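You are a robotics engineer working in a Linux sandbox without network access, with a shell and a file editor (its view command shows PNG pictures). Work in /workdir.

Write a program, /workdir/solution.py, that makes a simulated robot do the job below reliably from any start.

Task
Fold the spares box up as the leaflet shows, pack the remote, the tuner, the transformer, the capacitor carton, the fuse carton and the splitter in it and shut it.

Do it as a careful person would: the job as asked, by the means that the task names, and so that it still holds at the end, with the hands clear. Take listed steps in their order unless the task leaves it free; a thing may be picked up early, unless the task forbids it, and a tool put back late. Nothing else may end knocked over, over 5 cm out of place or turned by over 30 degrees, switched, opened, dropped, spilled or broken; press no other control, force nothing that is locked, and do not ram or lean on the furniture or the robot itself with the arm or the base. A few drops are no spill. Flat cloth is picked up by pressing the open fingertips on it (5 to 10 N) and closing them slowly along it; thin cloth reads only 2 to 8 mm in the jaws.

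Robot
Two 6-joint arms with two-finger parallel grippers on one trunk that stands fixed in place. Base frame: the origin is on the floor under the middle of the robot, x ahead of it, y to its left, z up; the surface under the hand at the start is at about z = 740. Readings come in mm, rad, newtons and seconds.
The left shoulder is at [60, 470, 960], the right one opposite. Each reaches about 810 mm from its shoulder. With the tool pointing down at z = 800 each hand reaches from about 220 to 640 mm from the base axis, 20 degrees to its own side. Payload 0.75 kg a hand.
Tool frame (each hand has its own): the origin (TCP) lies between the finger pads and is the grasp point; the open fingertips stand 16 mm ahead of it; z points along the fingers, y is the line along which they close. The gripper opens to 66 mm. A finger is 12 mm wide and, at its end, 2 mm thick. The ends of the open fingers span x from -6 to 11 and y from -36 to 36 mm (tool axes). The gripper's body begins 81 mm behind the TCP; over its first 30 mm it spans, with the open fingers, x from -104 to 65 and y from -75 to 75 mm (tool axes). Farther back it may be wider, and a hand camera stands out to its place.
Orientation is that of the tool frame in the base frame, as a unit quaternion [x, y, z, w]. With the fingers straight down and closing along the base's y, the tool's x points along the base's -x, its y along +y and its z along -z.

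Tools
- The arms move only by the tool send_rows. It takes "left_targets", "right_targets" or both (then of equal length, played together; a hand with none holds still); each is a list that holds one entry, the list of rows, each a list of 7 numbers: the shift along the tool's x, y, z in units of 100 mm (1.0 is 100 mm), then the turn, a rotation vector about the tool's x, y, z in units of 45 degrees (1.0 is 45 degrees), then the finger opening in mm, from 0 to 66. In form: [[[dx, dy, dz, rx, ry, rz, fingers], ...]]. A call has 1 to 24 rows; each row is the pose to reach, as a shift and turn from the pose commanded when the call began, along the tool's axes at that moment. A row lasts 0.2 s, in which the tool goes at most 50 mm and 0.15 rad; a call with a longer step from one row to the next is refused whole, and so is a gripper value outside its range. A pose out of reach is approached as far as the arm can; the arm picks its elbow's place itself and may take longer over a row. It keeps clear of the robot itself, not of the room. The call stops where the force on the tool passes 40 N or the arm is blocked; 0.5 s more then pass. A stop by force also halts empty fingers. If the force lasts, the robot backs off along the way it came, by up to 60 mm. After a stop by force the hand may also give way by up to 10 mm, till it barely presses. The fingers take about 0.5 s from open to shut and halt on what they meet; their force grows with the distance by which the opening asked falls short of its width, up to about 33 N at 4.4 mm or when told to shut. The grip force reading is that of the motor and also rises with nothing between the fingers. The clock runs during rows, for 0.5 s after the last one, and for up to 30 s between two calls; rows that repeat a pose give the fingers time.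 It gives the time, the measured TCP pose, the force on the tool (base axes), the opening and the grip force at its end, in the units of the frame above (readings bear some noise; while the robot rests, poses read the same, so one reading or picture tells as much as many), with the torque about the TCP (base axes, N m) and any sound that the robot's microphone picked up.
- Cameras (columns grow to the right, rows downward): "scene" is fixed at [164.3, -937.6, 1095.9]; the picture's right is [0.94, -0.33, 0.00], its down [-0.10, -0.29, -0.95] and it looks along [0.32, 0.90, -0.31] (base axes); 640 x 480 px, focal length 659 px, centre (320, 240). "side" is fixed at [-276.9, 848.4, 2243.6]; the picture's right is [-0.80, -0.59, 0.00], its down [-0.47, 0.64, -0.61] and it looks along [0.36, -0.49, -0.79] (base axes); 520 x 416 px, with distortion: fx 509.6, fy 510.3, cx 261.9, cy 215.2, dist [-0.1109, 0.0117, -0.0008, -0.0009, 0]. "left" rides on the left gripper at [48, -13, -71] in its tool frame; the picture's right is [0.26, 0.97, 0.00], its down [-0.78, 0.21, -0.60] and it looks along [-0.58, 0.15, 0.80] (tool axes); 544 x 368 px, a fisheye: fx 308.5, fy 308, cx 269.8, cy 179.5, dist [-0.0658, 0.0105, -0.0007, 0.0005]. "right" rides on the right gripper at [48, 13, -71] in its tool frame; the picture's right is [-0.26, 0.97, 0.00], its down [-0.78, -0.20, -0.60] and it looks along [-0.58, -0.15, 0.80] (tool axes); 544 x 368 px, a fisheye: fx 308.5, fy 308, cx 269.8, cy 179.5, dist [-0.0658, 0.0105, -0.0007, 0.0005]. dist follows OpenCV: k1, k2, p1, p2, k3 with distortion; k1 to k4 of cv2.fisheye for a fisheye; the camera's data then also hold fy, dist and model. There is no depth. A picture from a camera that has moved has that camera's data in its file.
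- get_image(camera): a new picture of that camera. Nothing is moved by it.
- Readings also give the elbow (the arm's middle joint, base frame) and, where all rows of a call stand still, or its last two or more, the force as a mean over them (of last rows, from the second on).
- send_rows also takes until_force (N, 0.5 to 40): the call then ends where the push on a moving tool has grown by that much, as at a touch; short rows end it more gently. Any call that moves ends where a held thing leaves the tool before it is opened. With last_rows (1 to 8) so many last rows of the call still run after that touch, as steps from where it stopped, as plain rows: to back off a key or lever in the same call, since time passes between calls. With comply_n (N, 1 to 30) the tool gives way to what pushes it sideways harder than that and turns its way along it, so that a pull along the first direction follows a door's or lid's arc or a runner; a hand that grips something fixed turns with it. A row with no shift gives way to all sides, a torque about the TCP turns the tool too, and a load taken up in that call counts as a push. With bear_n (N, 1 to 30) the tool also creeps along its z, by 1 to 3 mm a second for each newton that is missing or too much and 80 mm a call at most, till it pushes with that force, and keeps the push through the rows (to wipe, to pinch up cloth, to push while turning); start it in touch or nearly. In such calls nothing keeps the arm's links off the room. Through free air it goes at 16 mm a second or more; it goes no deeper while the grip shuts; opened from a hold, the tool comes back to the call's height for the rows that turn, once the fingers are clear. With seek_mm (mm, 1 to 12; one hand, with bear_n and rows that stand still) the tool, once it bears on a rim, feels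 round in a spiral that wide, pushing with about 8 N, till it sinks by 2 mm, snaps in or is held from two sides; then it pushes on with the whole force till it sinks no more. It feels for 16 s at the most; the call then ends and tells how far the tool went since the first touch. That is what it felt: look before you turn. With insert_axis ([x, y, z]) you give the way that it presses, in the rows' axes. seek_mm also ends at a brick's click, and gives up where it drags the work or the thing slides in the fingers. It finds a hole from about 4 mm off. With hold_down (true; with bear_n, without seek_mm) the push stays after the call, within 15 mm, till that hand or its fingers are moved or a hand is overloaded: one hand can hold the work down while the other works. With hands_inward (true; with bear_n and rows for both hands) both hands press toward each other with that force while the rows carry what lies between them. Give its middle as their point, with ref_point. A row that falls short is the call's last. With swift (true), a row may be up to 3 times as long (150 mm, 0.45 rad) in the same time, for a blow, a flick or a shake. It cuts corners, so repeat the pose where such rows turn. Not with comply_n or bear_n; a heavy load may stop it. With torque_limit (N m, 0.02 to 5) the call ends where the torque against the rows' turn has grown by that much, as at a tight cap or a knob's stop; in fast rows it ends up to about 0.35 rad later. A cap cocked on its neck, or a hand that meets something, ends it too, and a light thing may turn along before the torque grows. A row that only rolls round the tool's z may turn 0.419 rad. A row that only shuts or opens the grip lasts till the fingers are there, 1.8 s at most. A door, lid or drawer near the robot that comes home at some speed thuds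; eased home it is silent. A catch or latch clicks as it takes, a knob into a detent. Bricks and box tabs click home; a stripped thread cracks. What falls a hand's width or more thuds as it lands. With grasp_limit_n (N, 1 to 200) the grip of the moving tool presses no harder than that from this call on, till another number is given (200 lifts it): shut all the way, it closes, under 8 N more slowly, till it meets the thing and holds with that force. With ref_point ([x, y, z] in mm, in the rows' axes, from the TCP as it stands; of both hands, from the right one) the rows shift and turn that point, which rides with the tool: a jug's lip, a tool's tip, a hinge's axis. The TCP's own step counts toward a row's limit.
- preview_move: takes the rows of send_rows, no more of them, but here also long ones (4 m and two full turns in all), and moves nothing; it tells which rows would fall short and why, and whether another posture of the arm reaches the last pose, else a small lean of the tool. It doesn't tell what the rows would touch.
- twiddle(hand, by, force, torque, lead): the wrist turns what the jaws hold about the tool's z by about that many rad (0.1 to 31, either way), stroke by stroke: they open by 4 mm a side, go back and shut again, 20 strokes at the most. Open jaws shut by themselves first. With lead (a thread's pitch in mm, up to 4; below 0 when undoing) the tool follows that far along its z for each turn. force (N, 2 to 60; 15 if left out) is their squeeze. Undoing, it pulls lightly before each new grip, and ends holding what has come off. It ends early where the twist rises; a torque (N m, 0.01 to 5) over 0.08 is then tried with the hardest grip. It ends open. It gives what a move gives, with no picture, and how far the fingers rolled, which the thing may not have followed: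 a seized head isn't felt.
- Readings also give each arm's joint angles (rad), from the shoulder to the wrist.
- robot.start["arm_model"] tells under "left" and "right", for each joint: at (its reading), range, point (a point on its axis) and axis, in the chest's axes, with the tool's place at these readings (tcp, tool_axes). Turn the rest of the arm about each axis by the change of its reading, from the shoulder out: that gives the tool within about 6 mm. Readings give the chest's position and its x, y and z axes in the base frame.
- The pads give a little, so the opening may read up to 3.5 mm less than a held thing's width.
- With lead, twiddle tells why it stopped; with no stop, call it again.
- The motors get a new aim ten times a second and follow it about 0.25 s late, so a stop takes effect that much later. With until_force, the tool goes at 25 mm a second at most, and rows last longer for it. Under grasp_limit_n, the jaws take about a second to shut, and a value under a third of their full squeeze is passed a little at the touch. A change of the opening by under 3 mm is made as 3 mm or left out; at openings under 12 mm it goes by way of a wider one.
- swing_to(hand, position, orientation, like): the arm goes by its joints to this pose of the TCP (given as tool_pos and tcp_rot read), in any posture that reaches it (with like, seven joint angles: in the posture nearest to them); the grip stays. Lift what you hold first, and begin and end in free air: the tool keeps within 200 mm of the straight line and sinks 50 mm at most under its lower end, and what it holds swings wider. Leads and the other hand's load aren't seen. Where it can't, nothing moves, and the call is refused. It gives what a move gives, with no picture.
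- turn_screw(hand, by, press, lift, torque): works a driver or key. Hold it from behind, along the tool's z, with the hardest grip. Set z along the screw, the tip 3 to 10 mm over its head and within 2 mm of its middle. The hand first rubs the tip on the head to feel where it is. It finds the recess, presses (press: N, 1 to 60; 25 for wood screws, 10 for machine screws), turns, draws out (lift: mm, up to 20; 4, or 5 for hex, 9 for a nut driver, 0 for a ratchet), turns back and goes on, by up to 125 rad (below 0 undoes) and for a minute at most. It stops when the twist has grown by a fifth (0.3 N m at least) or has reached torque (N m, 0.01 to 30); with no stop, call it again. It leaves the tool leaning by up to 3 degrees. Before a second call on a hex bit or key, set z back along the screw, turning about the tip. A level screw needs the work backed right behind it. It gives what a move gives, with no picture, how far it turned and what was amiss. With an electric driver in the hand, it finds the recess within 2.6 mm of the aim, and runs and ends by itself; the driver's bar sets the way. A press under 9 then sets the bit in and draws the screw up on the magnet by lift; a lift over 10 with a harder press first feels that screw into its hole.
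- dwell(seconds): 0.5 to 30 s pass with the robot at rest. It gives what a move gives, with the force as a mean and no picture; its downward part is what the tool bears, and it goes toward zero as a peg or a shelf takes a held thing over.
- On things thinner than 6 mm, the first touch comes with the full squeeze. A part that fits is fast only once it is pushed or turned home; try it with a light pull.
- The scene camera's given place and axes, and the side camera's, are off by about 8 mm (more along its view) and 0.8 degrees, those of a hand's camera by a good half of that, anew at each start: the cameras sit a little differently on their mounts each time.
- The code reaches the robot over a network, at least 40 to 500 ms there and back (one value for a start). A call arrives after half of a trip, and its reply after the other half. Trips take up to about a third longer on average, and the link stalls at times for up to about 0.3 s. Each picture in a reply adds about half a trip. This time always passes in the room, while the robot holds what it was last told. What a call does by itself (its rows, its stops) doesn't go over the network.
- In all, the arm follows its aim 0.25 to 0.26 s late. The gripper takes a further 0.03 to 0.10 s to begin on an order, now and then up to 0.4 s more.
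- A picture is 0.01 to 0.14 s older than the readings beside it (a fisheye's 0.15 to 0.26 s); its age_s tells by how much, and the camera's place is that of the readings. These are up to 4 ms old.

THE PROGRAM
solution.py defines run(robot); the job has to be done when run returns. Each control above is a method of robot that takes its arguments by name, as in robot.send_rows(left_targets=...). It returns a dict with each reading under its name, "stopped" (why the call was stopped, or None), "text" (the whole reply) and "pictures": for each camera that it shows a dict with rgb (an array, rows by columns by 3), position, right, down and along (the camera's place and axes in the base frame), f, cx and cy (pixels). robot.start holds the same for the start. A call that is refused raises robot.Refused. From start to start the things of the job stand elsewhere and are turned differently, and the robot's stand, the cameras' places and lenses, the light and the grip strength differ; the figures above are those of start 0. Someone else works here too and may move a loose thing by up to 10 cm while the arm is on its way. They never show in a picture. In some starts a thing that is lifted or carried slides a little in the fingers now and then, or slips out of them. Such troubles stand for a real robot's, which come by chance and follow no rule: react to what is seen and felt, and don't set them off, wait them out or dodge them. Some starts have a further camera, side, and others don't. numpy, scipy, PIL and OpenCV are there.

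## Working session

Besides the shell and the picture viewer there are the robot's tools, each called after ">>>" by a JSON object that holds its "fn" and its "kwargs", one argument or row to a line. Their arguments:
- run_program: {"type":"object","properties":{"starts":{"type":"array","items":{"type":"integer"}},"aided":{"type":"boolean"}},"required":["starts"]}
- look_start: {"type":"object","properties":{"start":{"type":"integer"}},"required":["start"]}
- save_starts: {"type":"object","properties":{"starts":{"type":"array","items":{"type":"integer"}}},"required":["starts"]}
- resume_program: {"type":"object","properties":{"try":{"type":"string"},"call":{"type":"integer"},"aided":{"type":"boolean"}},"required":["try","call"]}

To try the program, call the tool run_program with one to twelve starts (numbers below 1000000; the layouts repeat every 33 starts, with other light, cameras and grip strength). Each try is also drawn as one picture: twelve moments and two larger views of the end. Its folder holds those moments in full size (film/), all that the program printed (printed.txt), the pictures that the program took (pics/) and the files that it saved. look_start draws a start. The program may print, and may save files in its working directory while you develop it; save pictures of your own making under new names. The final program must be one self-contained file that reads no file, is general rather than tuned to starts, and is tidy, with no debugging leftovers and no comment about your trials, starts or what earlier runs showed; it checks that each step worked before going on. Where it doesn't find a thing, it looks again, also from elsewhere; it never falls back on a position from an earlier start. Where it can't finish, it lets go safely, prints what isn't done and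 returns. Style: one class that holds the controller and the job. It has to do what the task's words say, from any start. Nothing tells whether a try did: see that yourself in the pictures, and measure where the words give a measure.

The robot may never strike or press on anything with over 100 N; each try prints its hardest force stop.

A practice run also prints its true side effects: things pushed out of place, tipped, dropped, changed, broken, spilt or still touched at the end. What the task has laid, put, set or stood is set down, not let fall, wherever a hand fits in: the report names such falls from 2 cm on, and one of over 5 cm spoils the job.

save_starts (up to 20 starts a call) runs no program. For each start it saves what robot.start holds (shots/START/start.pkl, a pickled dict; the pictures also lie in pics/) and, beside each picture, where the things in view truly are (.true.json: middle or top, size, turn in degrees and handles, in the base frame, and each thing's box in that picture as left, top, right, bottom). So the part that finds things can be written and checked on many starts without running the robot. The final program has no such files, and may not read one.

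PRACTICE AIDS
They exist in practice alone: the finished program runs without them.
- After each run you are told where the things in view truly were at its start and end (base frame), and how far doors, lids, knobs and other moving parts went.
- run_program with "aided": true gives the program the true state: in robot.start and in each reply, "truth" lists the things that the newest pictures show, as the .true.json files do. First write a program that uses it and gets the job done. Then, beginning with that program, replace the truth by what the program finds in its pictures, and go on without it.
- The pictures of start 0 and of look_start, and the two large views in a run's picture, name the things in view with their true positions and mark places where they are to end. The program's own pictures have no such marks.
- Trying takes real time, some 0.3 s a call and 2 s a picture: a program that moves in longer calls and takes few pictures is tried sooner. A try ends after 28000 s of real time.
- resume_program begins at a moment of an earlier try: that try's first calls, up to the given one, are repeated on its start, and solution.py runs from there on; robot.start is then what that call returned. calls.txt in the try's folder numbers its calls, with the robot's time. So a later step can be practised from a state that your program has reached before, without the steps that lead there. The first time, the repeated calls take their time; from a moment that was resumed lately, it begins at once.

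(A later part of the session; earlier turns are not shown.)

```bash
cd /workdir && cat src/h_spares.py src/z_run.py
```

```text
    # ------------------------------------------------------------ moving the spares

    def hop(self, hand, goal):
        """Goes up, across and down to a waypoint, high enough to clear the box."""
        start = self.aim[hand]
        rim = folded_rim(self.state)[0]
        below = np.linalg.norm(rim[:, None, :2] - np.linspace(start.p, goal.p)[:, :2], axis=2).min(1) < 100
        height = max(rim[below, 2].max(initial=0) + 35, TABLE + 65)
        for w in (start, goal):
            if w.p[2] < height or w is start:
                self.travel({hand: self.airborne(hand, raised(w, max(height - w.p[2], 0)))}, 35)
        self.travel({hand: goal}, 35)

    def withdraw(self, hand):
        self.hop(hand, way((360, 340 * SIDE[hand], TABLE + 220), down(hand, 30), 66))

    def bumps(self, waypoint):
        """How many points of the bench's surroundings and of the box the hand would run into."""
        points = np.vstack([self.obstacles, folded_rim(self.state)[0] - 15 * Z])
        x, y, z = ((points - waypoint.p) @ waypoint.R + waypoint.at).T
        back, y = 16 - z, abs(y)
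        fingers = ((back > 0) & (back < 97) & (abs(x - 4 - 0.07 * back) < 9 + 0.28 * back)
                   & (y < waypoint.grip / 2 + 5 + 0.42 * back))
        rail = (back > 92) & (abs(x) < 38) & (y < 80)
        cameras = (back > np.where(x > 0, 70, 92)) & (x > -110) & (x < 70) & (y < 40)
        return ((fingers | rail | cameras) & (back < 300)).sum()

    def holding(self, hand, pose, pitch, grip):
        """The cost and waypoint of the best way to have the jaws round a spare at pose, pitched along its length.
        Out of reach, the cost is over 1000."""
        options = [(np.linalg.norm(pose[:2] - shoulder(hand)[:2]) + 1000, way((*pose[:2], TABLE), down(hand), grip))]
        for roll, flip in product(range(-18, 19, 6), (0, 180)):
            R = rot(Z, pose[2] + flip) @ rot(X, roll) @ rot(Y, pitch) @ down(hand)
            waypoint = way((*pose[:2], TABLE + 4 + (grip * abs(sin(roll)) + 10 * abs(sin(pitch))) / 2), R, grip)
            q = self.solve(hand, waypoint)
            if q is not None and q[1] < 1.15 and q[2] > 0.5 and q[4] > 0.25 and abs(q[5]) < 2.8:
                cramped = self.bumps(waypoint) + 4 * max(self.margin - clearance(hand, q), 0)
                options.append((cramped + abs(pitch) / 3 + abs(roll) + abs(q[5]), waypoint))
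        return min(options, key=lambda option: option[0])

    def plan(self, name, target):
        """The cost, hand, grasp and release with which a spare is best moved to target."""
        options, spare = [], SPARES[name]
        for across, width in ((0, spare.width), (90, spare.length))[:1 + (spare.length <= 50)]:
            for hand, pitch in product(SIDE, range(-40, 41, 10)):
                cost, grasp = self.holding(hand, self.spares[name] + across * Z, pitch, min(width + 22, 66))
                more, release = self.holding(hand, target + across * Z, pitch, width + 8)
                options.append((cost + more + across / 3, hand, grasp, release))
        return min(options, key=lambda option: option[0])

    def seek(self, name):
        """Looks all over the mat for a spare."""
        for hand in SIDE:
            self.withdraw(hand)
        self.spares[name] = self.spot(
            name, [self.view(*shot) for hand in SIDE for shot in self.tour(hand, OVERVIEW)], BENCH)
        if self.spares[name] is None:
            raise Trouble(f'the {name} is nowhere to be seen')

    def inspect(self, name, hand, R):
        """Looks closely for a spare round the place where it was last seen, and tells whether it still lies there."""
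        x, y, _ = self.spares[name]
        above = way([x, y, TABLE + 150] + 25 * R[:, 0] * [1, 1, 0], R, 66, at=(0, 0, 0))
        self.hop(hand, self.airborne(hand, above))
        views = [self.view(*shot) for shot in self.snap(hand)]
        pose = self.spot(name, views, grid(*(centre + np.arange(-150, 151, 2) for centre in (x, y))))
        if pose is None:
            self.seek(name)
            return False
        self.spares[name] = pose
        return np.hypot(pose[0] - x, pose[1] - y) < 25

    def convey(self, name, hand, grasp, release, floor):
        """Takes a spare at grasp and sets it down at release, on a floor of that height."""
        def holds():
            if self.opening(hand) < 12:
                raise Trouble(f'the {name} is not in the fingers')

        self.travel({hand: self.airborne(hand, raised(grasp, 55))})
        self.move({hand: raised(grasp, 35)}, trim=True)
        self.move({hand: grasp}, 10)
        self.move({hand: grasp._replace(grip=0)}, hold=4)
        holds()
        self.loaded = True
        self.move({hand: raised(grasp, 35)._replace(grip=0)}, 15)
        holds()
        self.hop(hand, raised(release, 60)._replace(grip=0))
        holds()
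        self.move({hand: raised(release, floor + 12)._replace(grip=0)}, 15, trim=True)
        self.move({hand: raised(release, floor - 1)._replace(grip=0)}, 5)
        holds()
        self.loaded = False
        release = release._replace(grip=self.opening(hand) + 10)
        self.move({hand: raised(release, floor)}, hold=3)
        self.move({hand: raised(release, 65)}, 15)

    def transfer(self, name, choose, floor):
        """Moves a spare to the pose that choose() gives. If it is missed or slips out of the fingers, it is looked
        for and taken anew."""
        found, hand = False, None
        for _ in range(16):
            target = np.array(choose())
            last, (cost, hand, grasp, release) = hand, self.plan(name, target)
            self.trace(name, cost, hand)  # DEV
            if last not in (None, hand):
                self.withdraw(last)
            if not found:
                found = self.inspect(name, hand, grasp.R)
                continue
            if cost > 100:
                break
            try:
                self.convey(name, hand, grasp, release, floor)
            except Trouble as trouble:
                self.trace(trouble)  # DEV
                self.loaded = False
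                self.wait(1)
                if self.aim[hand].grip == 0 and self.opening(hand) >= 12:
                    with suppress(Trouble):
                        self.hop(hand, raised(grasp, 35)._replace(grip=0))
                        self.move({hand: grasp._replace(grip=0)}, 8)
                self.spares[name][:2], found = self.tip(hand)[:2], False
                self.let_go(hand)
            else:
                self.spares[name] = target
                return self.withdraw(hand)
        raise Trouble(f'the {name} cannot be taken')

    def footprint(self, name, margin):
        spare = SPARES[name]
        return within(BENCH, *self.spares[name], spare.length + 2 * margin, spare.width + 2 * margin)

    def needed(self, goals):
        """The part of the bench that the blank sweeps on its way to the goals, and the fingers need there."""
        flat = np.r_[self.state[:POSE.stop], np.zeros(len(HINGE))]
        zone = np.zeros(BENCH.shape[:2], np.uint8)
        fingers = np.array([(x, y, 0) for x, y in mirrored([(30, -245), (165, -160), (195, 0), (165, 160)])])
        for goal in goals:
            for flat[POSE] in np.linspace(flat[POSE], goal, 9):
                points = folded_rim(flat)[0]
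                if (flat[POSE] == goal).all():
                    points = np.vstack([points, fingers + [*goal[:2], 0]])
                cv2.fillConvexPoly(zone, cv2.convexHull(np.int32((points - BENCH[0, 0])[:, 1::-1] / CELL)), 1)
        return zone > 0

    def parking(self, name, zone):
        """A near pose outside zone at which a spare has room round it and is easy to take."""
        spare, (x, y, _) = SPARES[name], self.spares[name]
        room = self.free & ~zone & (BENCH[..., 0] > 235) & (BENCH[..., 0] < self.foot - 30)
        for other in SPARES.keys() - {name}:
            room &= ~self.footprint(other, 22)
        stretch = np.linalg.norm((BENCH - shoulder('left' if y > -60 else 'right'))[..., :2], axis=2)
        cost = np.linalg.norm(BENCH[..., :2] - (x, y), axis=2) / 50 + np.maximum(stretch - 560, 0) / 10
        options = []
        for turn in range(0, 180, 30):
            shape = within(grid(*[np.arange(-88, 89, CELL)] * 2), 0, 0, turn, spare.length + 28, spare.width + 28)
            fitting = np.where(cv2.erode(np.uint8(room), np.uint8(shape)), cost, np.inf)
            pose = *BENCH.reshape(-1, 3)[fitting.argmin(), :2], turn
            options.append((fitting.min() + self.plan(name, pose)[0], pose))
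        if min(options)[0] == np.inf:
            raise Trouble(f'there is no room to lay the {name} aside')
        return min(options)[1]

    def clear(self):
        """Lays the spares elsewhere that are in the way of the folding or hard to reach."""
        zone = self.needed([self.places['far work'], self.places['near work']])
        for name in SPARES:
            if (self.footprint(name, 8) & zone).any() or self.plan(name, self.spares[name])[0] > 25:
                self.transfer(name, lambda: self.parking(name, zone), 0)
        self.look()

    def pack(self, name):
        for hand in SIDE:
            self.withdraw(hand)
        x, y, _ = self.based(way((*SPARES[name].place, 0), np.eye(3), 0)).p
        self.transfer(name, lambda: (x, y, self.state[POSE][2]), CARD)
        self.look()

    # ------------------------------------------------------------ the job

    def find_all(self):
        """Finds the blank, the bench's surroundings and the spares, and chooses the places at which to work."""
        views = self.survey()
        if not self.calibrate(views):
            views = self.survey()
            if not self.calibrate(views):
                raise Trouble('the blank is nowhere to be seen')
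        self.chart(views)
        for name in SPARES:
            self.spares[name] = self.spot(name, views, BENCH)
            if self.spares[name] is None:
                self.seek(name)
        foot = self.foot[abs(BENCH[0, :, 1] + 55) < 150].min()
        self.places = {'far work': (min(384, foot - 190), -55, 0),
                       'near work': (np.clip(foot - 168, 396, 400), -55, 0),
                       'far wing': (350, -100, 0), 'near wing': (380, -80, -15),
                       'packing': (max(370, self.near + 140), -30, 0)}

    def fold(self, place, angles, slack, action, *arguments):
        """Does a step, with the box at place, till a look shows that no fold is short of its angle by more than
        slack. After the last try half as much again will do."""
        for _ in range(3):
            try:
                if place:
                    self.settle(self.places[place])
                action(*arguments)
            except Trouble as trouble:
                self.trace(trouble)  # DEV
                self.let_go(*SIDE)
            self.look(angles)
            short, panel = max((angle - self.angle(panel), panel) for panel, angle in angles.items() if angle > 0)
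            if short < slack:
                break
        if short > 1.5 * slack:
            raise Trouble(f'the {panel} does not stay as folded')

    def steps(self):
        """The steps in their order: what each does, its method and that method's arguments."""
        def side(sx):
            return {NAME[sx] + ' side': 88, ear(sx, -1): -16, ear(sx, 1): -16}

        fold, near, far = self.fold, 'near work', 'far work'
        steps = [('find the blank and the spares', self.find_all), ('make room', self.clear),
                 ('crease the near side', fold, far, {'near side': 13}, 6, self.crease_first),
                 ('fold the near side', fold, near, side(-1), 10, self.fold_side, -1),
                 ('crease the far side', fold, near, {'far side': 15}, 7, self.crease, 'far side', 36),
                 ('fold the far side', fold, far, side(1), 10, self.fold_side, 1)]
        for sx, place in ((1, far), (-1, near)):
            steps += [(f'fold the {ear(sx, sy)}', fold, place, {ear(sx, sy): 88}, 14, self.fold_ear, sx, sy)
                      for sy in (-1, 1)]
        steps += [('square the sides', fold, near, {'near side': 88, 'far side': 88}, 7, self.square_sides),
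                  ('crease the front wall', fold, near, {'front wall': 15}, 7, self.crease, 'front wall', 36),
                  ('roll the front wall', fold, None, {'front wall': 90, 'wall top': 80, 'inner wall': 99}, 10,
                   self.roll_front),
                  ('crease the back wall', fold, near, {'back wall': 14}, 7, self.crease, 'back wall', 42),
                  ('raise the lid', fold, 'far wing', {'back wall': 41}, 10, self.raise_lid)]
        for sx in (1, -1):
            wing = NAME[sx] + ' wing'
            steps += [(f'fold the {wing}', fold, wing, {wing: 84}, 14, self.fold_wing, sx),
                      (f'pinch the {wing}', fold, wing, {wing: 92}, 7, self.pinch_wing, sx)]
        steps.append(('fold the flap', fold, 'packing', {'flap': 60}, 14, self.fold_flap))
        steps += [(f'pack the {name}', self.pack, name) for name in SPARES]
        return steps + [('shut the lid', fold, 'packing', {'back wall': 89, 'lid': 91, 'flap': 89}, 8, self.shut)]

    def run(self):
        steps = self.steps()
        for done, (_, method, *arguments) in enumerate(steps):
            try:
                method(*arguments)
            except Trouble as trouble:
                print(f'Stopped: {trouble}. Not done: {", ".join(step[0] for step in steps[done:])}.')
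                with suppress(Trouble):
                    self.let_go(*SIDE)
                return
        print('The spares box is folded, packed and shut.')


def run(robot):
    Job(robot).run()
```

```bash
cd /workdir && cat src/c_vision.py src/d_map.py src/e_work.py
```

```text
    # ------------------------------------------------------------ seeing the box

    def snap(self, *hands):
        """Once the arms are still, each hand's joint angles and picture."""
        self.wait(0.7)
        return [(hand, self.joints[hand], self.robot.get_image(camera=hand)['pictures'][hand]) for hand in hands]

    def view(self, hand, q, picture):
        """Sorts a picture's pixels by their colour relative to the mat's."""
        rgb = cv2.GaussianBlur(np.float32(picture['rgb']), (0, 0), 0.7)
        red, green, blue = cv2.split(np.log(cv2.GaussianBlur(rgb, (0, 0), 0.7) + 8))
        tint = np.dstack([red - green, blue - green, (red + green + blue) / 3])
        greenish = (np.linalg.norm(tint[..., :2] - MAT_TINT[:2], axis=2) < 0.12) & (rgb[..., 1] > 60)
        tint -= np.median(tint[greenish], axis=0) if greenish.sum() > 500 else MAT_TINT
        kind = np.full(tint.shape[:2], THING, np.uint8)
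        kind[(np.linalg.norm(tint[..., :2], axis=2) < 0.11) & (rgb[..., 1] > 25)] = MAT
        kind[(tint[..., 0] > 0.14) & (tint[..., 0] < 0.55) & (tint[..., 1] < -0.04) & (tint[..., 1] > -0.35)
             & (rgb[..., 0] > 45)] = CARDBOARD
        kind[self.fingers[hand]] = UNSEEN
        slope = np.minimum(np.hypot(*np.gradient(red)) / 0.06, 1) * (kind != UNSEEN)
        sharp = cv2.GaussianBlur(cv2.dilate(np.float32(slope), np.ones((3, 3))), (0, 0), 1) - 0.45
        return View(hand, q, picture, tint, rgb[..., 0] - 0.6 * rgb[..., 1], sharp * (kind != UNSEEN), kind)

    def camera(self, view, state=None):
        errors = (self.state if state is None else state)[ARM[view.hand]]
        p, R = true_pose(view.hand, view.q, errors)
        place, mount = self.mount[view.hand]
        return p + R @ (place + errors[12:15]), R @ turned(errors[15:]) @ mount

    def outline(self, view):
        """The rim's points that should stand out against the mat: index, offset to the face in sight, pixel and
        outward direction in the picture."""
        camera = self.camera(view)
        middle, outward, normal = folded_rim(self.state)
        face = np.sign(((camera[0] - middle) * normal).sum(1))[:, None] * CARD / 2
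        points = middle + face * normal
        pixels = project(view, points, *camera)
        along = unit(project(view, points + np.cross(outward, normal), *camera) - pixels)
        across = project(view, points + outward, *camera) - pixels
        across = unit(across - along * (across * along).sum(1, keepdims=True))
        covered = silhouette(view, pixels)
        inside, close, beyond = (pick(covered, pixels + step * across) > 0 for step in (-3, 2, 4))
        index = np.flatnonzero(RIM_PLAIN & (pick(view.kind, pixels) != UNSEEN) & inside & ~close & ~beyond)
        return index, face[index], pixels[index], across[index]

    def edges(self, view, reach):
        """As outline(), with the pixels moved by up to reach to where card meets mat in the picture."""
        index, face, pixels, across = self.outline(view)
        if not len(index):
            return index, face, pixels, across
        steps = np.arange(-reach - 4, reach + 4.1, 0.5)
        scan = pixels[:, None] + across[:, None] * steps[:, None]
        contrast, kind = pick(view.contrast, scan, smooth=True), pick(view.kind, scan)
        drop = (contrast[:, 7:-9] - contrast[:, 9:-7]) * (kind[:, 3:-13] == CARDBOARD) * (kind[:, 16:] == MAT)
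        best = drop[:, 1:-1].argmax(1)
        a, b, c = (drop[np.arange(len(index)), best + k] for k in range(3))
        good = (b > 4) & (np.minimum(a, c) > 0) & (b >= np.maximum(a, c))
        offset = steps[best + 9] + 0.25 * (a - c) / np.minimum(a - 2 * b + c, -1e-6)
        return index[good], face[good], (pixels + across * offset[:, None])[good], across[good]

    def misses(self, state, views, found):
        """How many pixels the rim at this state lies outside the edges found."""
        middle, _, normal = folded_rim(state)
        return np.concatenate([
            ((project(view, middle[index] + face * normal[index], *self.camera(view, state)) - pixels) * across).sum(1)
            for view, (index, face, pixels, across) in zip(views, found)])

    def fit(self, views, spread, reaches):
        """Adjusts the state, each entry within about its spread, till the box's outline lies on the pictures' edges.
        Gives the share of the outline that is found in its place."""
        prior, free = self.state.copy(), np.flatnonzero(spread)
        for reach in reaches:
            found = [self.edges(view, reach) for view in views]
            for _ in range(2):
                miss = self.misses(self.state, views, found)
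                slopes = np.array([self.misses(self.state + step, views, found) - miss
                                   for step in np.diag(spread)[free] / 1e3]) * 1e3
                weighted = slopes / (1 + (4 * miss / reach) ** 2) / (reach / 2) ** 2
                drift = (self.state - prior)[free] / spread[free]
                self.state[free] -= spread[free] * np.linalg.solve(weighted @ slopes.T + np.eye(len(free)),
                                                                   weighted @ miss + drift)
        return (abs(miss) < 1.5).sum() / (1 + sum(len(self.outline(view)[0]) for view in views))

    def search(self, views, width, turn):
        """Moves the box's model, by up to width and turn, to where it has most card inside and mat outside."""
        middle, outward, _ = (column[RIM_PLAIN][::6] for column in folded_rim(self.state))
        origin, shifts = np.r_[self.state[POSE][:2], 0], np.arange(-width, width + 1, 10)
        shifts = np.stack(np.meshgrid(shifts, shifts, [0]), -1).reshape(-1, 1, 3)
        turns = np.arange(-turn, turn + 1, 4)
        scores = np.zeros((len(turns), len(shifts)))
        for view in views:
            evidence = np.float32(view.kind == CARDBOARD) - (view.kind == MAT)
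            for score, angle in zip(scores, turns):
                for sign in (1, -1):
                    points = (middle - sign * 10 * outward - origin) @ rot(Z, angle).T + origin + shifts
                    score += sign * pick(evidence, project(view, points, *self.camera(view))).sum(1)
        i, k = np.unravel_index(scores.argmax(), scores.shape)
        self.state[POSE] += *shifts[k, 0, :2], turns[i]

    def scan(self, views, hinges, before, meant):
        """Sets hinges to the angles that a step was meant to leave, unless the pictures show it got less far."""
        rims = []
        for self.state[hinges] in (before, meant):
            rims.append(folded_rim(self.state)[0])
        moved, span = np.linalg.norm(rims[1] - rims[0], axis=1) > 8, abs(meant - before).max()
        scores = {}
        for short in np.arange(-9, span + 3, 3):
            self.state[hinges] = meant + (before - meant) * short / max(span, 1)
            rim, scores[short] = folded_rim(self.state)[0], -0.7 * abs(short)
            for view in views:
                pixels = project(view, rim, *self.camera(view))
                wrong = view.kind == np.where(silhouette(view, pixels), MAT, CARDBOARD)
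                scores[short] += 40 * pick(view.sharp, pixels, smooth=True) @ moved - wrong.sum()
        short = max(scores, key=scores.get)
        self.state[hinges] = meant + (before - meant) * (short / span if short > 15 else 0)

    def measure(self, views, expected):
        """Measures the box's place and hinges; expected gives the angles that the last step was meant to leave.
        Tells whether the box was found; if not, the state stays as it was."""
        hinges, before = [HINGE[panel] for panel in expected], self.state.copy()
        spread = np.r_[np.zeros(POSE.start), 10, 10, 4, np.full(len(HINGE), 1.5)]
        spread[hinges] = 8
        for width in (0, 130):
            if width:
                self.state[hinges] = list(expected.values())
                self.search(views, width, 28)
            for reaches in ((25, 15, 8), (15, 8, 5, 3)):
                if hinges:
                    self.scan(views, hinges, before[hinges], np.array(list(expected.values())))
                self.share = self.fit(views, spread, reaches)
            if self.share > 0.42:
                return True
            self.state[:] = before
        return False

    def look(self, expected=()):
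        """As measure(), with both hands above the box; where it is not found, from farther off and from aside."""
        for x, y, z, lean in ((-25, 210, 290, 0), (-25, 280, 320, 0), (30, 150, 320, -10)):
            self.travel({hand: self.airborne(hand, self.based(way((x, 20 + y * s, z), down(hand, 90, lean), 66)))
                         for hand, s in SIDE.items()})
            views = [self.view(*shot) for shot in self.snap(*SIDE)]
            if self.measure(views, dict(expected)):
                return views
        raise Trouble('the box is lost from sight')

    def tour(self, hand, looks):
        """Takes pictures with one hand from several places."""
        shots = []
        self.rest(hand)
        for x, y, z, *lean in looks:
            self.travel({hand: Way(np.array([x, y * SIDE[hand], z], float), down(hand, *lean))})
            shots += self.snap(hand)
        self.rest(hand)
        return shots

    def survey(self):
        """Looks at the mat from all round with each hand; what is dark in most of its pictures are its fingers."""
        views = []
        self.rest(*SIDE)
        for hand in SIDE:
            shots = self.tour(hand, SURVEY)
            dark = np.percentile([picture['rgb'].max(2) for *_, picture in shots], 70, axis=0) < 75
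            self.fingers[hand] = cv2.dilate(np.uint8(dark), np.ones((9, 9))) > 0
            views += [self.view(*shot) for shot in shots]
        return views

    def calibrate(self, views):
        """Finds the flat blank and, from its outline, the errors of both arms and their cameras.
        Tells whether it was found; if not, the state stays as it was."""
        before = self.state.copy()
        self.search(views[::len(SURVEY)], 200, 48)
        spread = np.r_[ARM_SPREAD, ARM_SPREAD, 50, 50, 15, np.zeros(len(HINGE))]
        self.share = self.fit(views, spread, (60, 40, 25, 15, 8, 5, 3, 3))
        if self.share < 0.55:
            self.state[:] = before
            return False
        for hand in SIDE:
            self.aim[hand] = Way(*true_pose(hand, inverse(hand, *self.aim[hand][:2]), self.state[ARM[hand]]))
        return True


    # ------------------------------------------------------------ seeing the bench and the spares

    def seen(self, views, points):
        """For each point, the shares of the views that show mat and a thing there, and its mean tint."""
        kinds, tint = [], 0
        for view in views:
            pixels = project(view, points, *self.camera(view))
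            kinds.append(pick(view.kind, pixels))
            tint += pick(view.tint, pixels) * (kinds[-1] != UNSEEN)[..., None]
        count = np.maximum((np.array(kinds) != UNSEEN).sum(0), 1)
        return *((np.array(kinds) == kind).sum(0) / count for kind in (MAT, THING)), tint / count[..., None]

    def chart(self, views):
        """Finds the mat's borders and the leaflet, and from them how high things may stand all over the bench."""
        mat, thing, tint = self.seen(views, BENCH)
        x, y = BENCH[..., 0], BENCH[..., 1]
        mat = cv2.morphologyEx(np.uint8(mat > 0.6), cv2.MORPH_OPEN, np.ones((7, 7))) > 0
        self.near, self.right, self.left = x[mat].min(), y[mat].min(), y[mat].max()
        self.free = (x > max(self.near, 185)) & (x < 720) & (y > self.right) & (y < self.left)
        paper = ((thing > 0.8) & (np.linalg.norm(tint[..., :2] - GREY[:2], axis=2) < 0.15) & (tint[..., 2] > 0.25)
                 & (x > 480) & (y > self.right + 40) & (y < self.left - 40))
        outlines = cv2.findContours(np.uint8(paper), cv2.RETR_EXTERNAL, cv2.CHAIN_APPROX_SIMPLE)[0]
        if not outlines:
            raise Trouble('the leaflet is nowhere to be seen')
        leaflet = cv2.fillConvexPoly(np.uint8(x * 0), cv2.convexHull(max(outlines, key=cv2.contourArea)), 1) > 0
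        self.free &= cv2.dilate(np.uint8(leaflet), np.ones((5, 5))) == 0
        self.foot = np.where(leaflet, x, np.inf).min(0)
        heights = np.max([(x - self.foot) * 1.75, 93 * (x < 188), 92 * (y < self.right - 40),
                          np.maximum(115, (x - 520) * 1.75) * (y > self.left + 50)], axis=0)
        self.obstacles = (BENCH + heights[..., None] * Z)[::2, ::2][(heights[::2, ::2] > 0) & (heights[::2, ::2] < 280)]

    def spot(self, name, views, points):
        """Where among a grid of points a spare lies, as x, y and the direction of its length, or None."""
        spare, step = SPARES[name], points[1, 0, 0] - points[0, 0, 0]
        _, low, _ = self.seen(views, points + 3 * Z)
        _, high, tint = self.seen(views, points + (spare.height - 3) * Z)
        free = self.charted(self.free, points)
        solid = cv2.morphologyEx(np.float32(np.minimum(low, high)) ** 2 * free, cv2.MORPH_CLOSE,
                                 np.ones((int(6 / step) * 2 + 1,) * 2))
        sums = cv2.GaussianBlur(np.float32(np.dstack([tint * solid[..., None], solid])), (0, 0), 11 / step) + 1e-3
        colour = sums[..., :3] / sums[..., 3:] - GREY
        colour[..., :2] /= np.linalg.norm(colour[..., :2], axis=2, keepdims=True) + 0.1
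        likeness = np.minimum(2.5 * sums[..., 3], 1) - np.linalg.norm(colour - spare.colour, axis=2)
        solid += 0.4 * (1 - free)
        seed = points.reshape(-1, 3)[likeness.argmax()]
        nearby = np.linalg.norm(points - seed, axis=2) < spare.length / 2 + 12
        offsets, fits = grid(*[np.arange(-72, 73, step)] * 2), []
        for turn in range(-90, 90, 3):
            inside = within(offsets, 0, 0, turn, spare.length, spare.width)
            around = within(offsets, 0, 0, turn, spare.length + 12, spare.width + 12) & ~inside
            score = cv2.filter2D(solid, -1, inside / inside.sum() - around / around.sum())[nearby]
            fits.append((score.max(), *points[nearby][score.argmax(), :2], turn))
        return np.array(max(fits)[1:]) if likeness.max() > 0.45 and max(fits)[0] > 0.25 else None

    @staticmethod
    def charted(chart, points):
        """The entries of a chart of the bench under points."""
        return pick(np.float32(chart), (points - BENCH[0, 0])[..., 1::-1] / CELL)

    # ------------------------------------------------------------ working on the box

    def angle(self, panel):
        return self.state[HINGE[panel]]

    def based(self, waypoint):
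        """A waypoint of the box frame in the base frame."""
        x, y, turn = self.state[POSE]
        R = rot(Z, turn)
        return waypoint._replace(p=R @ waypoint.p + [x, y, TABLE], R=R @ waypoint.R, push=R @ waypoint.push)

    def boxed(self, point):
        """A point of the base frame in the box frame."""
        x, y, turn = self.state[POSE]
        return (point - [x, y, TABLE]) @ rot(Z, turn)

    def work(self, paths, speed=25, **options):
        """As move(), in the box frame."""
        self.move({hand: list(map(self.based, path if isinstance(path, list) else [path]))
                   for hand, path in paths.items()}, speed, **options)

    def land(self, ways):
        """Comes down on waypoints from above."""
        self.travel({hand: self.based(raised(w, max(90 - w.p[2], 50))) for hand, w in ways.items()})
        self.work({hand: raised(w, 13) for hand, w in ways.items()}, trim=True)
        self.work(ways, 5)

    def pull(self, ways, goal):
        """Takes the box along to goal with the fingers that are on it; they pull the harder the more they lag."""
        ways = {hand: w._replace(p=np.r_[self.boxed(self.tip(hand))[:2], w.p[2]]) for hand, w in ways.items()}
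        paths = {hand: [] for hand in ways}
        for self.state[POSE] in np.linspace(self.state[POSE], goal, 5)[1:]:
            for hand in ways:
                paths[hand].append(self.based(ways[hand]))
        self.move(paths, 10, 2.5)
        for _ in range(4):
            lags = {hand: (self.aim[hand].p - self.tip(hand)) * [1, 1, 0] for hand in ways}
            if max(map(np.linalg.norm, lags.values())) < 4:
                break
            self.move({hand: self.aim[hand]._replace(push=self.aim[hand].push + 0.3 * lags[hand]) for hand in ways})

    def drag(self, goal):
        """Drags the box with a fingertip on each of its flat ends."""
        x, _, turn = self.state[POSE]
        tips = {}
        for hand, y in (('left', 298), ('right', -175)):
            tip = pin(hand, np.clip((400 - x + y * sin(turn)) / cos(turn), -80, 80), y, 7, 15, -6)
            tips[hand] = tip._replace(R=rot(Z, -turn) @ tip.R)
        self.land(tips)
        self.pull(tips, goal)
        self.lift(*SIDE)

    def carry(self, goal):
        """Slides the tray by its front wall."""
        grasp = way((0, -88.3, 24), down('right'), 40)
        self.land({'right': grasp})
        self.work({'right': grasp._replace(grip=0)}, hold=3)
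        self.pull({'right': grasp._replace(grip=0)}, goal)
        self.work({'right': grasp}, hold=3)
        self.lift('right')

    def settle(self, goal):
        """Brings the box to x, y and turn unless it lies there."""
        for _ in range(4):
            if (abs(self.state[POSE] - goal) < (8, 15, 5)).all():
                break
            (self.carry if self.angle('front wall') > 80 else self.drag)(goal)
            self.look()

    def bend(self, hand, holder, path, groups, force, limit, slack=2.5):
        """Follows path(angle, force) through groups of angles, with a force that grows to limit while the finger
        lags. The other hand pushes back on the box, and its drift tells how far the box has slid. Gives the force."""
        other = OTHER[hand]
        holder = self.aim[other]._replace(push=self.based(holder).push)
        offset = self.state[POSE][:2] - self.tip(other)[:2]
        for angles in groups:
            for attempt in range(4):
                ways = [self.based(path(angle, force)) for angle in angles[-1 if attempt else 0:]]
                holds = [holder._replace(push=holder.push - w.push * [1, 1, 0]) for w in ways]
                self.move({hand: ways, other: holds}, 10)
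                self.state[POSE][:2] = self.tip(other)[:2] + offset
                goal = self.based(path(angles[-1], 1))
                lag, spent = goal.push @ (goal.p - self.tip(hand)), force >= limit
                force = np.clip(force + 0.8 * lag / (goal.push ** 2 @ GIVE), 0, limit)
                self.trace(angles[-1], lag, force)  # DEV
                if lag < slack or spent:
                    break
        return force
```

```bash
cd /workdir && cat src/f_tray.py src/g_lid.py; cat wrap.py sol_dev.py
```

```text
    # ------------------------------------------------------------ folding the tray

    def crease_first(self):
        """Gives the near side a first bend: it is held down while the blank is lifted by its far edge."""
        hinge, R = np.array([-116.5, 0, CARD / 2]), down('right', 90, 36, -5)

        def edge(angle, squeeze=8, press=0, gap=0):
            tilt = rot(Y, -angle)
            return way(hinge + tilt @ [281 + gap, -20, -CARD / 2], rot(Y, -angle / 2) @ R, 66,
                       tilt @ [-squeeze, 0, -press], jaw(R, 1))

        holder = pin('left', -129, -20, 20, 20, -12)
        self.land({'left': holder, 'right': edge(0, 0, 4, 6)})
        self.work({'right': [edge(0, 0, 4), edge(0, 8, 4)]}, 4)
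        self.work({'right': [edge(angle) for angle in (0, 1, 3, *range(6, 43, 6))], 'left': holder}, 35)
        self.wait(5)
        self.work({'right': [edge(angle, 3 + angle / 9) for angle in (36, 30, 24, 18, 12, 8, 4)],
                   'left': [holder._replace(push=-force * Z) for force in (16, 12, 8, 5, 3)]}, 35)
        self.work({'right': edge(3, 0, gap=12)}, 8)
        self.lift(*SIDE)

    def crease(self, panel, top):
        """Gives a flat panel a first bend: it is held down while the box is tilted to top by its near side."""
        _, away, distance, _ = PANELS[panel]
        hand = 'right' if away[1] > 0 else 'left'
        hinge, R = away * distance + Z * CARD / 2, down(hand, 90, 45 if away[1] else 38)
        grasp = np.array([-116.5 - 24 * cos(self.angle('near side')), 25 * SIDE[hand], 24])

        def wall(angle, grip=0):
            tilt = rot(np.cross(away, Z), -angle)
            return way(hinge + tilt @ (grasp - hinge), tilt @ R, grip)

        x, y, _ = away * (distance + 20.5) + (20 * X if away[1] else -30 * Y)
        self.land({hand: wall(0, 40), OTHER[hand]: pin(OTHER[hand], x, y, 18, 35)})
        self.work({hand: wall(0)}, hold=3)
        path = [wall(angle) for angle in np.linspace(0, top, 5)]
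        self.work({hand: path}, 15)
        self.wait(4)
        self.lift(OTHER[hand])
        self.work({hand: path[::-1]}, 15)
        self.work({hand: wall(0, 30)}, hold=2)
        self.lift(hand)

    def fold_side(self, sx):
        """Hooks a finger under a side and bends it far over, so that it springs back to upright."""
        hand, floor, y = ('right', 2, -50) if sx > 0 else ('left', 4, 50)

        def arc(angle, force=0):
            R = down(hand, 90, 35, -4.5) if sx > 0 else down(
                hand, 90, np.interp(angle, [55, 95], [10, 20]), np.interp(angle, [20, 45], [-1.5, 4.5]))
            along, inward = np.array([[sx * cos(angle), 0, sin(angle)], [-sx * sin(angle), 0, cos(angle)]])
            p = np.array([sx * 116.5, y, CARD / 2]) - inward * CARD / 2
            if angle > 100:
                push = force * unit(inward - Z * np.interp(angle, [125, 145], [0, 1]))
                return way(p + 37 * along, R, 66, push, jaw(R, sx))
            p += 48 * along
            depth = min(np.interp(angle, [60, 100], [16, 11]), p[2] - floor)
            return way(p - depth * np.array([0.17 * sx, 0, 1]), R, 66, -force * sx * X, jaw(R, sx))

        holder, first = pin(OTHER[hand], 0, -1.3 * y, 22), self.angle(NAME[sx] + ' side')
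        self.land({hand: arc(0)._replace(p=np.array([sx * (123 + 48 * cos(first)), y, floor])), OTHER[hand]: holder})
        rise = [(first, first, first + 10, first + 20, first + 28), *after(first + 30, (55, 70), (85, 95), (108, 120))]
        force = self.bend(hand, holder, arc, [*rise, (135,)], 6, 12)
        self.bend(hand, holder, arc, [(150,)] * 9, force + 3, 22, 1)
        self.work({hand: [arc(130), arc(110), arc(95), arc(95)._replace(p=np.array([sx * 135, y, 45]))],
                   OTHER[hand]: holder._replace(push=-15 * Z)}, 12)
        self.lift(*SIDE)

    def fold_ear(self, sx, sy):
        """Sweeps an ear far round into the tray, so that it springs back to square."""
        hand, top = ('left', 155) if sy > 0 else ('right', 150)
        hinge = np.array([sx * 116.5, sy * 88.3, 0])

        def arc(angle, force=0, gap=0):
            lean = np.interp(angle, [-45, 0, 90], [40, 35, 20]) if sx > 0 else 15
            R = (rot(Y, sx * np.interp(angle, [-30, 30, 130], [2 - 2 * sx, 4, -4]))
                 @ down(hand, 90 - sx * max(angle, 0) / 4) @ rot(Y, -lean))
            at = jaw(R, sx, 0)
            along, outward = np.array([[-sx * sin(angle), sy * cos(angle), 0], [sx * cos(angle), sy * sin(angle), 0]])
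            p = hinge + (44.5 - 1.5 * sy) * along + (14 + 9 * abs(sin(angle))) * Z
            finger = (FINGER * [1, np.sign(at[1]), 1] - at) @ R.T + p
            p += outward * (CARD / 2 + gap - ((finger - hinge) @ outward)[finger[:, 2] <= 40].min())
            return way(p, R, 66, -force * outward, at)

        holder, first = pin(OTHER[hand], -25 * sx, -70 * sy, 18), min(self.angle(ear(sx, sy)) - 7, 50)
        self.land({hand: arc(first, gap=8), OTHER[hand]: holder})
        sweep = [(*np.arange(first, 45, 15), max(first, 45)), (60, 75, 90, 105), (120, 135), (top,)]
        self.bend(hand, holder, arc, sweep, 1.5, 4)
        self.wait(3)
        self.work({hand: [arc(top - 20), arc(top - 45), arc(top - 70), raised(arc(top - 70, gap=4), 60)]}, 12)
        self.lift(OTHER[hand])

    def square_sides(self):
        """Pushes both sides upright."""
        def sides(x, force=0):
            R = {hand: down(hand, 90, 15, -5 * (hand == 'left')) for hand in SIDE}
            return {hand: way((-s * x, 30 * s, 30), R[hand], 66, (s * force, 0, 0), jaw(R[hand], -s))
                    for hand, s in SIDE.items()}

        self.land(sides(138))
        self.work(sides(116, 3), 6, hold=3)
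        self.work(sides(135))
        self.lift(*SIDE)

    def roll_front(self):
        """Raises the front wall, rolls its inner wall over the ears and locks that."""
        def arc(wall, roll, grip, lean, radius, force, gap=0):
            top, along, outward = (rot(X, -angle) @ -Y
                                   for angle in (wall + min(0.8 * roll, 90), wall + roll, wall + roll - 90))
            p = [0, -91.6, CARD / 2] + rot(X, -wall) @ Y * -48.1 + 6.6 * top + radius * along
            return way(p + (CARD / 2 + gap) * outward, down('right', 0, lean), grip, -force * outward,
                       (4.4, grip / 2 + 2.1 * (wall + roll < 180), 16))

        def over(roll, force):
            grip, lean = np.interp(roll, [90, 120, 135, 150], [54, 46, 38, 29]), np.interp(roll, [90, 150], [25, 2])
            return arc(90, roll, grip, lean, np.interp(roll, [40, 150], [35, 30]), force)

        def finger(y, z, lean, grip):
            return way((0, y, z), down('right', 0, lean), grip, at=(4.4, -grip / 2, 16))

        holder, rolled = pin('left', 0, 50, 22, 35), self.angle('wall top') + self.angle('inner wall')
        if rolled < 40:
            start, rise = finger(-208, 8, 35, 0), [
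                finger(-181, 6, 35, 0), *(arc(wall, 5, 0, 35, 33, 1, 4) for wall in (25, 40, 55, 70)),
                *(arc(70 + 4 * i, 5 + i, 11 * i, 35 - 2 * i, 34, 1 + 0.6 * i, 2) for i in range(1, 6))]
        else:
            start, rise = finger(-140, 28, 45, 66), [finger(-97, 33, 40, 66)]
        self.land({'left': holder, 'right': start})
        self.work({'right': rise}, 12)
        self.bend('right', holder, over, after(min(rolled, 130), (15, 30), (45, 60), (75, 90), (105, 120), (135, 150)),
                  5, 14)
        self.work({'left': holder, 'right': [finger(-96, 20, 0, 22), finger(-98, 8, 0, 24)]}, 4, hold=2)
        self.lock_front()
        self.lift(*SIDE)

    def lock_front(self):
        """Pinches the rolled front wall and rocks it, which lifts the tabs over the base and drops them into their
        slots. If they have not both clicked then, it presses on the wall's top."""
        def pinch(lean, grip=0):
            return way((0, -88.3, 11), down('right', 0, lean), grip, -3 * Z)

        self.clicks = 0
        self.work({'right': pinch(0)}, hold=3)
        for lean in (8, 11, 14, 17, 20):
            self.work({'right': pinch(lean if self.opening('right') > 11 else 5)}, turn=2.3, hold=3)
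            self.work({'right': pinch(-8)}, turn=2.3, hold=3)
            if self.clicks >= 2:
                break
        closed = self.opening('right') <= 11
        self.work({'right': pinch(0, 40)}, hold=3)
        for force in (12, 20):
            if closed and self.clicks < 2:
                self.lift('right')
                self.land({'right': way((0, -87, 50), down('right', 90), 50, -force * Z)})
                self.wait(1)

    # ------------------------------------------------------------ folding and shutting the lid

    @staticmethod
    def under_lid(angle, radius, lean, force=0, gap=0):
        """The left fingertips on the lid's outside, with back wall and lid together raised by angle."""
        hinge, along, inward = lid_frame(min(angle, 90), max(angle - 90, 0))
        p = hinge + radius * along - (CARD / 2 + gap) * inward
        return way(p, down('left', 90, lean), 0, force * inward, (0, 0, 16))

    def lid(self):
        return lid_frame(self.angle('back wall'), self.angle('lid'))

    def raise_lid(self):
        """Bends the back wall upright by the lid, and lets it spring back half way."""
        def arc(angle, radius, force=0, gap=0):
            return self.under_lid(angle, radius, np.interp(angle, [20, 60], [40, 55]), force, gap)

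        hinge, along, _ = self.lid()
        _, y, z = hinge + 212 * along
        start = way((0, y + 20, max(z - 28, 8)), down('left', 90, 40), 0)
        self.land({'left': start, 'right': pin('right', 0, -10, 20)})
        self.work({'left': [start._replace(p=start.p - 34 * Y), arc(30, 198, gap=15), arc(45, 195, gap=4), arc(60, 190),
                            arc(75, 190), arc(90, 170, 1), arc(102, 160, 2)]}, 20)
        self.wait(10)
        self.work({'left': [arc(85, 175), arc(70, 190), arc(55, 195), arc(45, 200, gap=10), arc(45, 260, gap=20)]}, 20)
        self.lift('right')

    def fold_by_grip(self, path, first, top, seconds):
        """Takes a panel at path(angle, grip, distance), bends it from first to top, and lets go of it where it
        springs back to."""
        self.travel({'left': self.based(path(first, 50, 85))})
        self.work({'left': path(first, 50, 0)}, 15, trim=True)
        self.work({'left': path(first, 0, 0)}, hold=3)
        self.work({'left': [path(angle, 0, 0) for angle in np.linspace(first, top, 9)]})
        self.wait(seconds)
        self.work({'left': [path(angle, 0, 0) for angle in np.linspace(top, 0.58 * top, 4)]})
        self.work({'left': path(0.58 * top, 26, 0)}, hold=2)
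        self.work({'left': path(0.58 * top, 26, 95)})

    def wing_axes(self, sx, angle):
        """A wing's direction away from its hinge at this angle, and the axes of a hand that grips its corner."""
        _, along, inward = self.lid()
        outward = sx * X * cos(angle) + inward * sin(angle)
        return outward, axes(-along * cos(20) - outward * sin(20), np.cross(along, sx * outward))

    def fold_wing(self, sx):
        """Bends a wing over by its corner, as far as the finger between it and the lid allows."""
        hinge, along, _ = self.lid()

        def corner(angle, grip, distance):
            outward, R = self.wing_axes(sx, angle)
            return way(hinge + (136 + distance) * along + 112 * sx * X + (27 + distance / 8) * outward, R, grip)

        self.land({'right': pin('right', 0, -10, 20)})
        self.fold_by_grip(corner, self.angle(NAME[sx] + ' wing'), 148, 5)
        self.lift('right')

    def pinch_wing(self, sx):
        """Pinches a wing that stands nearly square down on the lid, so that it springs back to a little over square.
        The hand rolls with the wing's edge till that slides on the finger; else the wing would jam in the jaws."""
        hinge, along, inward = self.lid()

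        def astride(tilt, grip, gap=0, distance=0, x=79):
            R = self.wing_axes(sx, -tilt)[1]
            p = hinge + 125 * along + x * sx * X - (CARD / 2 + 5 * sin(tilt)) * inward
            return way(p + gap * R[:, 1] - distance * R[:, 2], R, grip, at=(4.4, grip / 2, 16))

        squeeze = (41, 66, 2), (41, 57), (34, 52), (25, 45), (15, 37), (5, 28), (0, 18)
        self.land({'right': pin('right', 0, -10, 20)})
        self.travel({'left': self.based(astride(25, 66, 8, 105, 90))})
        self.work({'left': astride(25, 66, 8, 0, 90)}, 15, trim=True)
        self.work({'left': [astride(*step) for step in squeeze]}, 4, turn=4, hold=3)
        self.wait(5)
        self.peek()  # DEV
        self.work({'left': [astride(0, 26), astride(8, 36), astride(15, 50, 3), astride(20, 66, 9, 0, 88)]}, 4, turn=5)
        self.work({'left': astride(20, 66, 9, 105, 88)})
        self.lift('right')

    def fold_flap(self):
        hinge, along, inward = self.lid()

        def edge(angle, grip, distance):
            outward = along * cos(angle) + inward * sin(angle)
            p = hinge + 172.9 * along + (14 + 0.7 * distance) * outward - 30 * X
            return way(p, axes(-outward, np.cross(outward, X)), grip)

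        self.fold_by_grip(edge, self.angle('flap'), 105, 4)

    def shut(self):
        """Lowers the lid, squeezes its flap in behind the front wall and presses it home."""
        def push(angle, force=0, gap=0):
            radius = np.interp(angle, [40, 80, 150, 157], [160, 152, 135, 90])
            return self.under_lid(angle, radius, np.interp(angle, [100, 150], [58, 52]), force, gap)

        def corner(slope, flap, force=0, gap=0):
            """The right fingers astride the flap's hinge, with the lid at slope and the flap bent by flap."""
            hinge, along, inward = lid_frame(90, 90 - slope)
            hinge += 172.9 * along
            on_lid = hinge - np.interp(flap, [60, 100], [14, 24]) * along - inward * CARD / 2
            on_flap = hinge + rot(X, flap) @ (24 * along - inward * CARD / 2)
            R = axes(np.cross(on_lid - on_flap, X), on_lid - on_flap)
            return way((on_lid + on_flap) / 2 - gap * R[:, 2], R, np.linalg.norm(on_lid - on_flap),
                       1.4 * inward * (force > 0) - force * along)

        def back(y=93, z=38, force=0):
            return way((0, y, z), down('left', 90, 35), 0, -force * Y, TIP_INNER)

        def top(grip, y=-55.1, z=75.2, force=2):
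            return way((0, y, z), down('right'), grip, -force * Z, (4.4, grip / 2, 16))

        first, flap = self.angle('back wall') + self.angle('lid'), np.clip(self.angle('flap'), 58, 76)
        behind = push(first, gap=25 + 0.8 * max(min(first, 90) - self.angle('back wall'), 0))
        self.travel({'left': self.based(behind._replace(p=behind.p + rot(X, min(first, 90)) @ Y * 100))})
        self.work({'left': [behind, push(first + 10)]}, 12, trim=True)
        self.work({'left': [push(angle, 1.5 * (angle > 90)) for angle in np.linspace(first + 10, 150, 8)]
                   + [push(157, 3)]}, 8)
        self.peek()  # DEV
        if self.tip('left')[2] > self.aim['left'].p[2] + 14:
            self.work({'left': [push(angle, gap=15) for angle in (150, 130, 110, 90)] + [push(75, gap=40)]}, 15)
            raise Trouble('the wings do not go into the tray')
        self.travel({'right': self.based(corner(19, flap, gap=40))})
        self.work({'right': corner(19, flap, gap=12)}, 6, trim=True)
        self.work({'right': corner(19, flap + 4, 1)}, 5)
        self.work({'left': [push(157, gap=25), back(70, 110), back(120, 70), back(110)]}, 20)
        self.work({'left': back(force=1)}, 5, trim=True)
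        for slope, flap, force in ((19, 80, 4), (18.5, 95, 6), (18, 110, 8), (14, 110, 8), (10, 105, 7)):
            self.work({'right': corner(slope, flap, force), 'left': back(force=force)}, 4, hold=2)
            self.peek()  # DEV
        grips = np.linspace(self.aim['right'].grip, 66, 5)
        self.work({'right': top(grips[0]), 'left': back(force=3)}, 4, turn=3.5)
        self.peek()  # DEV
        self.work({'right': [*map(top, grips[1:]), top(66, -60, 50.6, 8)]}, 3, hold=3)
        self.peek()  # DEV
        self.work({'right': top(66, -60, 62, 0), 'left': back(110)}, 3)
        self.lift(*SIDE)
"""development wrapper: logs calls, truth and pictures; keeps the state for resuming"""
import sys,os,pickle,re,glob,traceback; sys.path.insert(0,'/workdir')
from job import *
import job
np.set_printoptions(precision=1,suppress=True,linewidth=250)
TN={'front wall':'fW','wall top':'Wt','inner wall':'iW','back wall':'bW','lid':'lid','flap':'flap'}
def tname(n): return 'spares box '+n.replace('near','left').replace('far','right').replace('wing','lid wing').replace('flap','lid flap')
def short(n): return TN.get(n) or ''.join(w[0] for w in n.split())
def I(v): return '('+','.join('%d'%round(x) for x in np.ravel(v))+')'
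class Tap:
    def __init__(s,r,d): s.r,s.d,s.start,s.Refused=r,d,r.start,r.Refused
    def __getattr__(s,name):
        def f(**kw):
            r=getattr(s.r,name)(**kw); s.d.n+=1; s.d.note(r)
            odd=[k+': '+str(r[k])[:110] for k in r if k not in s.d.keys and not re.search('mean force|allow a turn|stops so|taken',k)]
            if odd or r['stopped']: s.d.say('!!',(r['stopped'] or '')[:160],*odd)
            return r
        return f
def key(r): return '/workdir/st2/%.1f_%d.pkl'%(r['time_s'],round(sum(r['left_joint angles'])*20))
class Dev(Job):
    TRUE_HINGES=False; SCENE=True; loaded=False; clicks=0
    def __init__(s,robot):
        s.f=open('log.txt','w'); s.n=0; s.truth={}; s.fresh={}; s.shots=[]; s.off=None; s.note(robot.start); s.t0=dict(s.truth); s.keys=set(robot.start); s.done=[]; s.tag=''; s.start0=robot.start
        if robot.start['time_s']>0:
            t=robot.start['time_s']; c=[f for f in glob.glob('/workdir/st2/*.pkl') if abs(float(os.path.basename(f).split('_')[0])-t)<1.5]; L=[pickle.load(open(f,'rb')) for f in sorted(c,key=os.path.getmtime)[::-1]]
            s.read(robot.start); d=min(L,key=lambda d:round(sum(abs(d['joints'][h]-s.joints[h]).sum() for h in SIDE),2))
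            s.__dict__.update(d); s.robot=Tap(robot,s); s.read(robot.start); s.say('resumed after',s.done[-1:],t)
        else: super().__init__(Tap(robot,s))
    def keep(s):
        s.wait(.5); os.makedirs('/workdir/st2',exist_ok=True)
        d={k:v for k,v in s.__dict__.items() if k not in('f','robot','shots','reply','start0')}
        if hasattr(s.robot.r,'swing_to'): pickle.dump(d,open(key(s.reply),'wb'))
        s.say('KEPT',s.tag,'t=%d'%s.reply['time_s'])
    def note(s,r):
        if 'truth' in r: s.fresh={t['name']:t for t in r['truth']}; s.truth.update(s.fresh)
    def say(s,*a): print(s.n,*a,file=s.f,flush=True)
    def trace(s,*a): s.say('TROUBLE' if isinstance(a[0],Trouble) else '   .',*[('%.1f'%x if isinstance(x,float) else x) for x in a])
    def snap(s,*hands):
        r=super().snap(*hands)
        for hand,q,c in r:
            d=dict(c); d['rgb']=cv2.imencode('.png',c['rgb'])[1]
            s.shots.append(dict(n=s.n,hand=hand,q=q.copy(),c=d,truth=dict(s.fresh),state=s.state.copy(),tag=s.tag))
        return r
    def save(s): pickle.dump(dict(shots=s.shots,t0=s.t0,me={k:v for k,v in s.__dict__.items() if k not in('f','robot','shots','reply','start0')}),open('log.pkl','wb'))
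    def tie(s):
        if 'spares box' in s.truth: t=s.truth['spares box']; s.off=(s.state[38]-t['yaw'],np.array(t['centre'][:2]),s.state[36:38].copy())
    def ours(s,t): a,c,o=s.off; return np.r_[rot(Z,a)[:2,:2]@(np.array(t['centre'][:2])-c)+o,t['yaw']+a]
    def local(s,p): return (p-[*s.state[36:38],TABLE])@rot(Z,s.state[38])
    def move(s,paths,*a,**k):
        super().move(paths,*a,**k)
        if not s.tag.startswith('find'): s.say('   m',*['%s %s e%s g%d'%(h[0],I(s.local(s.tip(h))),I((s.tip(h)-s.aim[h].p)@rot(Z,s.state[38])),s.reply[h+'_opening'])+(' SING' if s.joints[h][4]<.2 else '') for h in paths],*['F%s%s/%s'%(h[0],I(s.reply[h+'_wrist_force']),I(s.pred(h))) for h in SIDE if np.linalg.norm(s.reply[h+'_wrist_force'])>25])
    def pred(s,h):
        q=s.joints[h]; p,R,piv,d=forward(h,q); tau=STIFFNESS*(inverse(h,*s.command[h])-inverse(h,*led(h,q,0)))
        return -np.linalg.solve(np.c_[np.cross(d,p-piv),d],tau)[:3]
    def scene(s):
        s.robot.get_image(camera='scene'); return s.fresh
    def peek(s):
        T=s.scene(); s.say('peek',*['%s=%.0f'%(short(n),T[tname(n)]['now']) for n in HINGE if tname(n) in T and abs(T[tname(n)]['now'])>1.5])
    def look(s,expected=(),**k):
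        T=dict(s.scene()) if expected and s.SCENE else {}
        r=super().look(expected,**k)
        if s.off is None: return r
        T.update(s.shots[-1]['truth']); s.shots[-1]['expected']=dict(expected)
        s.shots[-1]['all']=dict(s.truth); s.shots[-1]['after']=s.state.copy(); o=[]
        for n,i in HINGE.items():
            t=T.get(tname(n))
            if t and (n in expected or abs(t['now']-s.state[i])>4): o.append('%s%s=%.0f/%.0f'%('*'*(n in expected),short(n),t['now'],s.state[i]))
            elif n in expected: o.append('*%s=?/%.0f'%(short(n),s.state[i]))
            if t and s.TRUE_HINGES: s.state[i]=t['now']
        s.say('LOOK',s.tag,'%.2f'%s.share,I(s.state[POSE]),'err',s.state[POSE]-s.ours(s.truth['spares box']),*o); return r
    def inspect(s,name,*a):
        r=super().inspect(name,*a)
        if name in s.truth and s.off: s.say('SEEN',name,I(s.spares[name]),'err',I(np.r_[(s.spares[name]-s.ours(s.truth[name]))[:2],((s.spares[name]-s.ours(s.truth[name]))[2]+90)%180-90]),r)
        return r
    def go(s,last=None):
        try:
            for name,f,*a in s.steps():
                if name in s.done: continue
                s.tag=name; f(*a)
                if not s.done:
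                    s.tie(); s.say('share %.2f'%s.share,I(s.state[POSE]),'mat',s.near,s.right,s.left,'far',s.places['far work'][0],*[k[:3]+(I(p) if p is not None else '?')+(' e%d'%np.hypot(*(p-s.ours(s.truth[k]))[:2]) if s.off and p is not None and k in s.truth else '') for k,p in s.spares.items()])
                s.done.append(name); s.keep()
                if name==last: break
            else: s.wait(10); s.peek(); s.say('FINISHED')
        except Exception as e: s.say('FAILED',s.tag,traceback.format_exc()[-600:] if not isinstance(e,Trouble) else e); s.scene()
        finally: s.save()
import sys; sys.path.insert(0,'/workdir')
from wrap import *
def run(robot):
    d=Dev(robot); d.TRUE_HINGES=False
    d.go(last=None)
```

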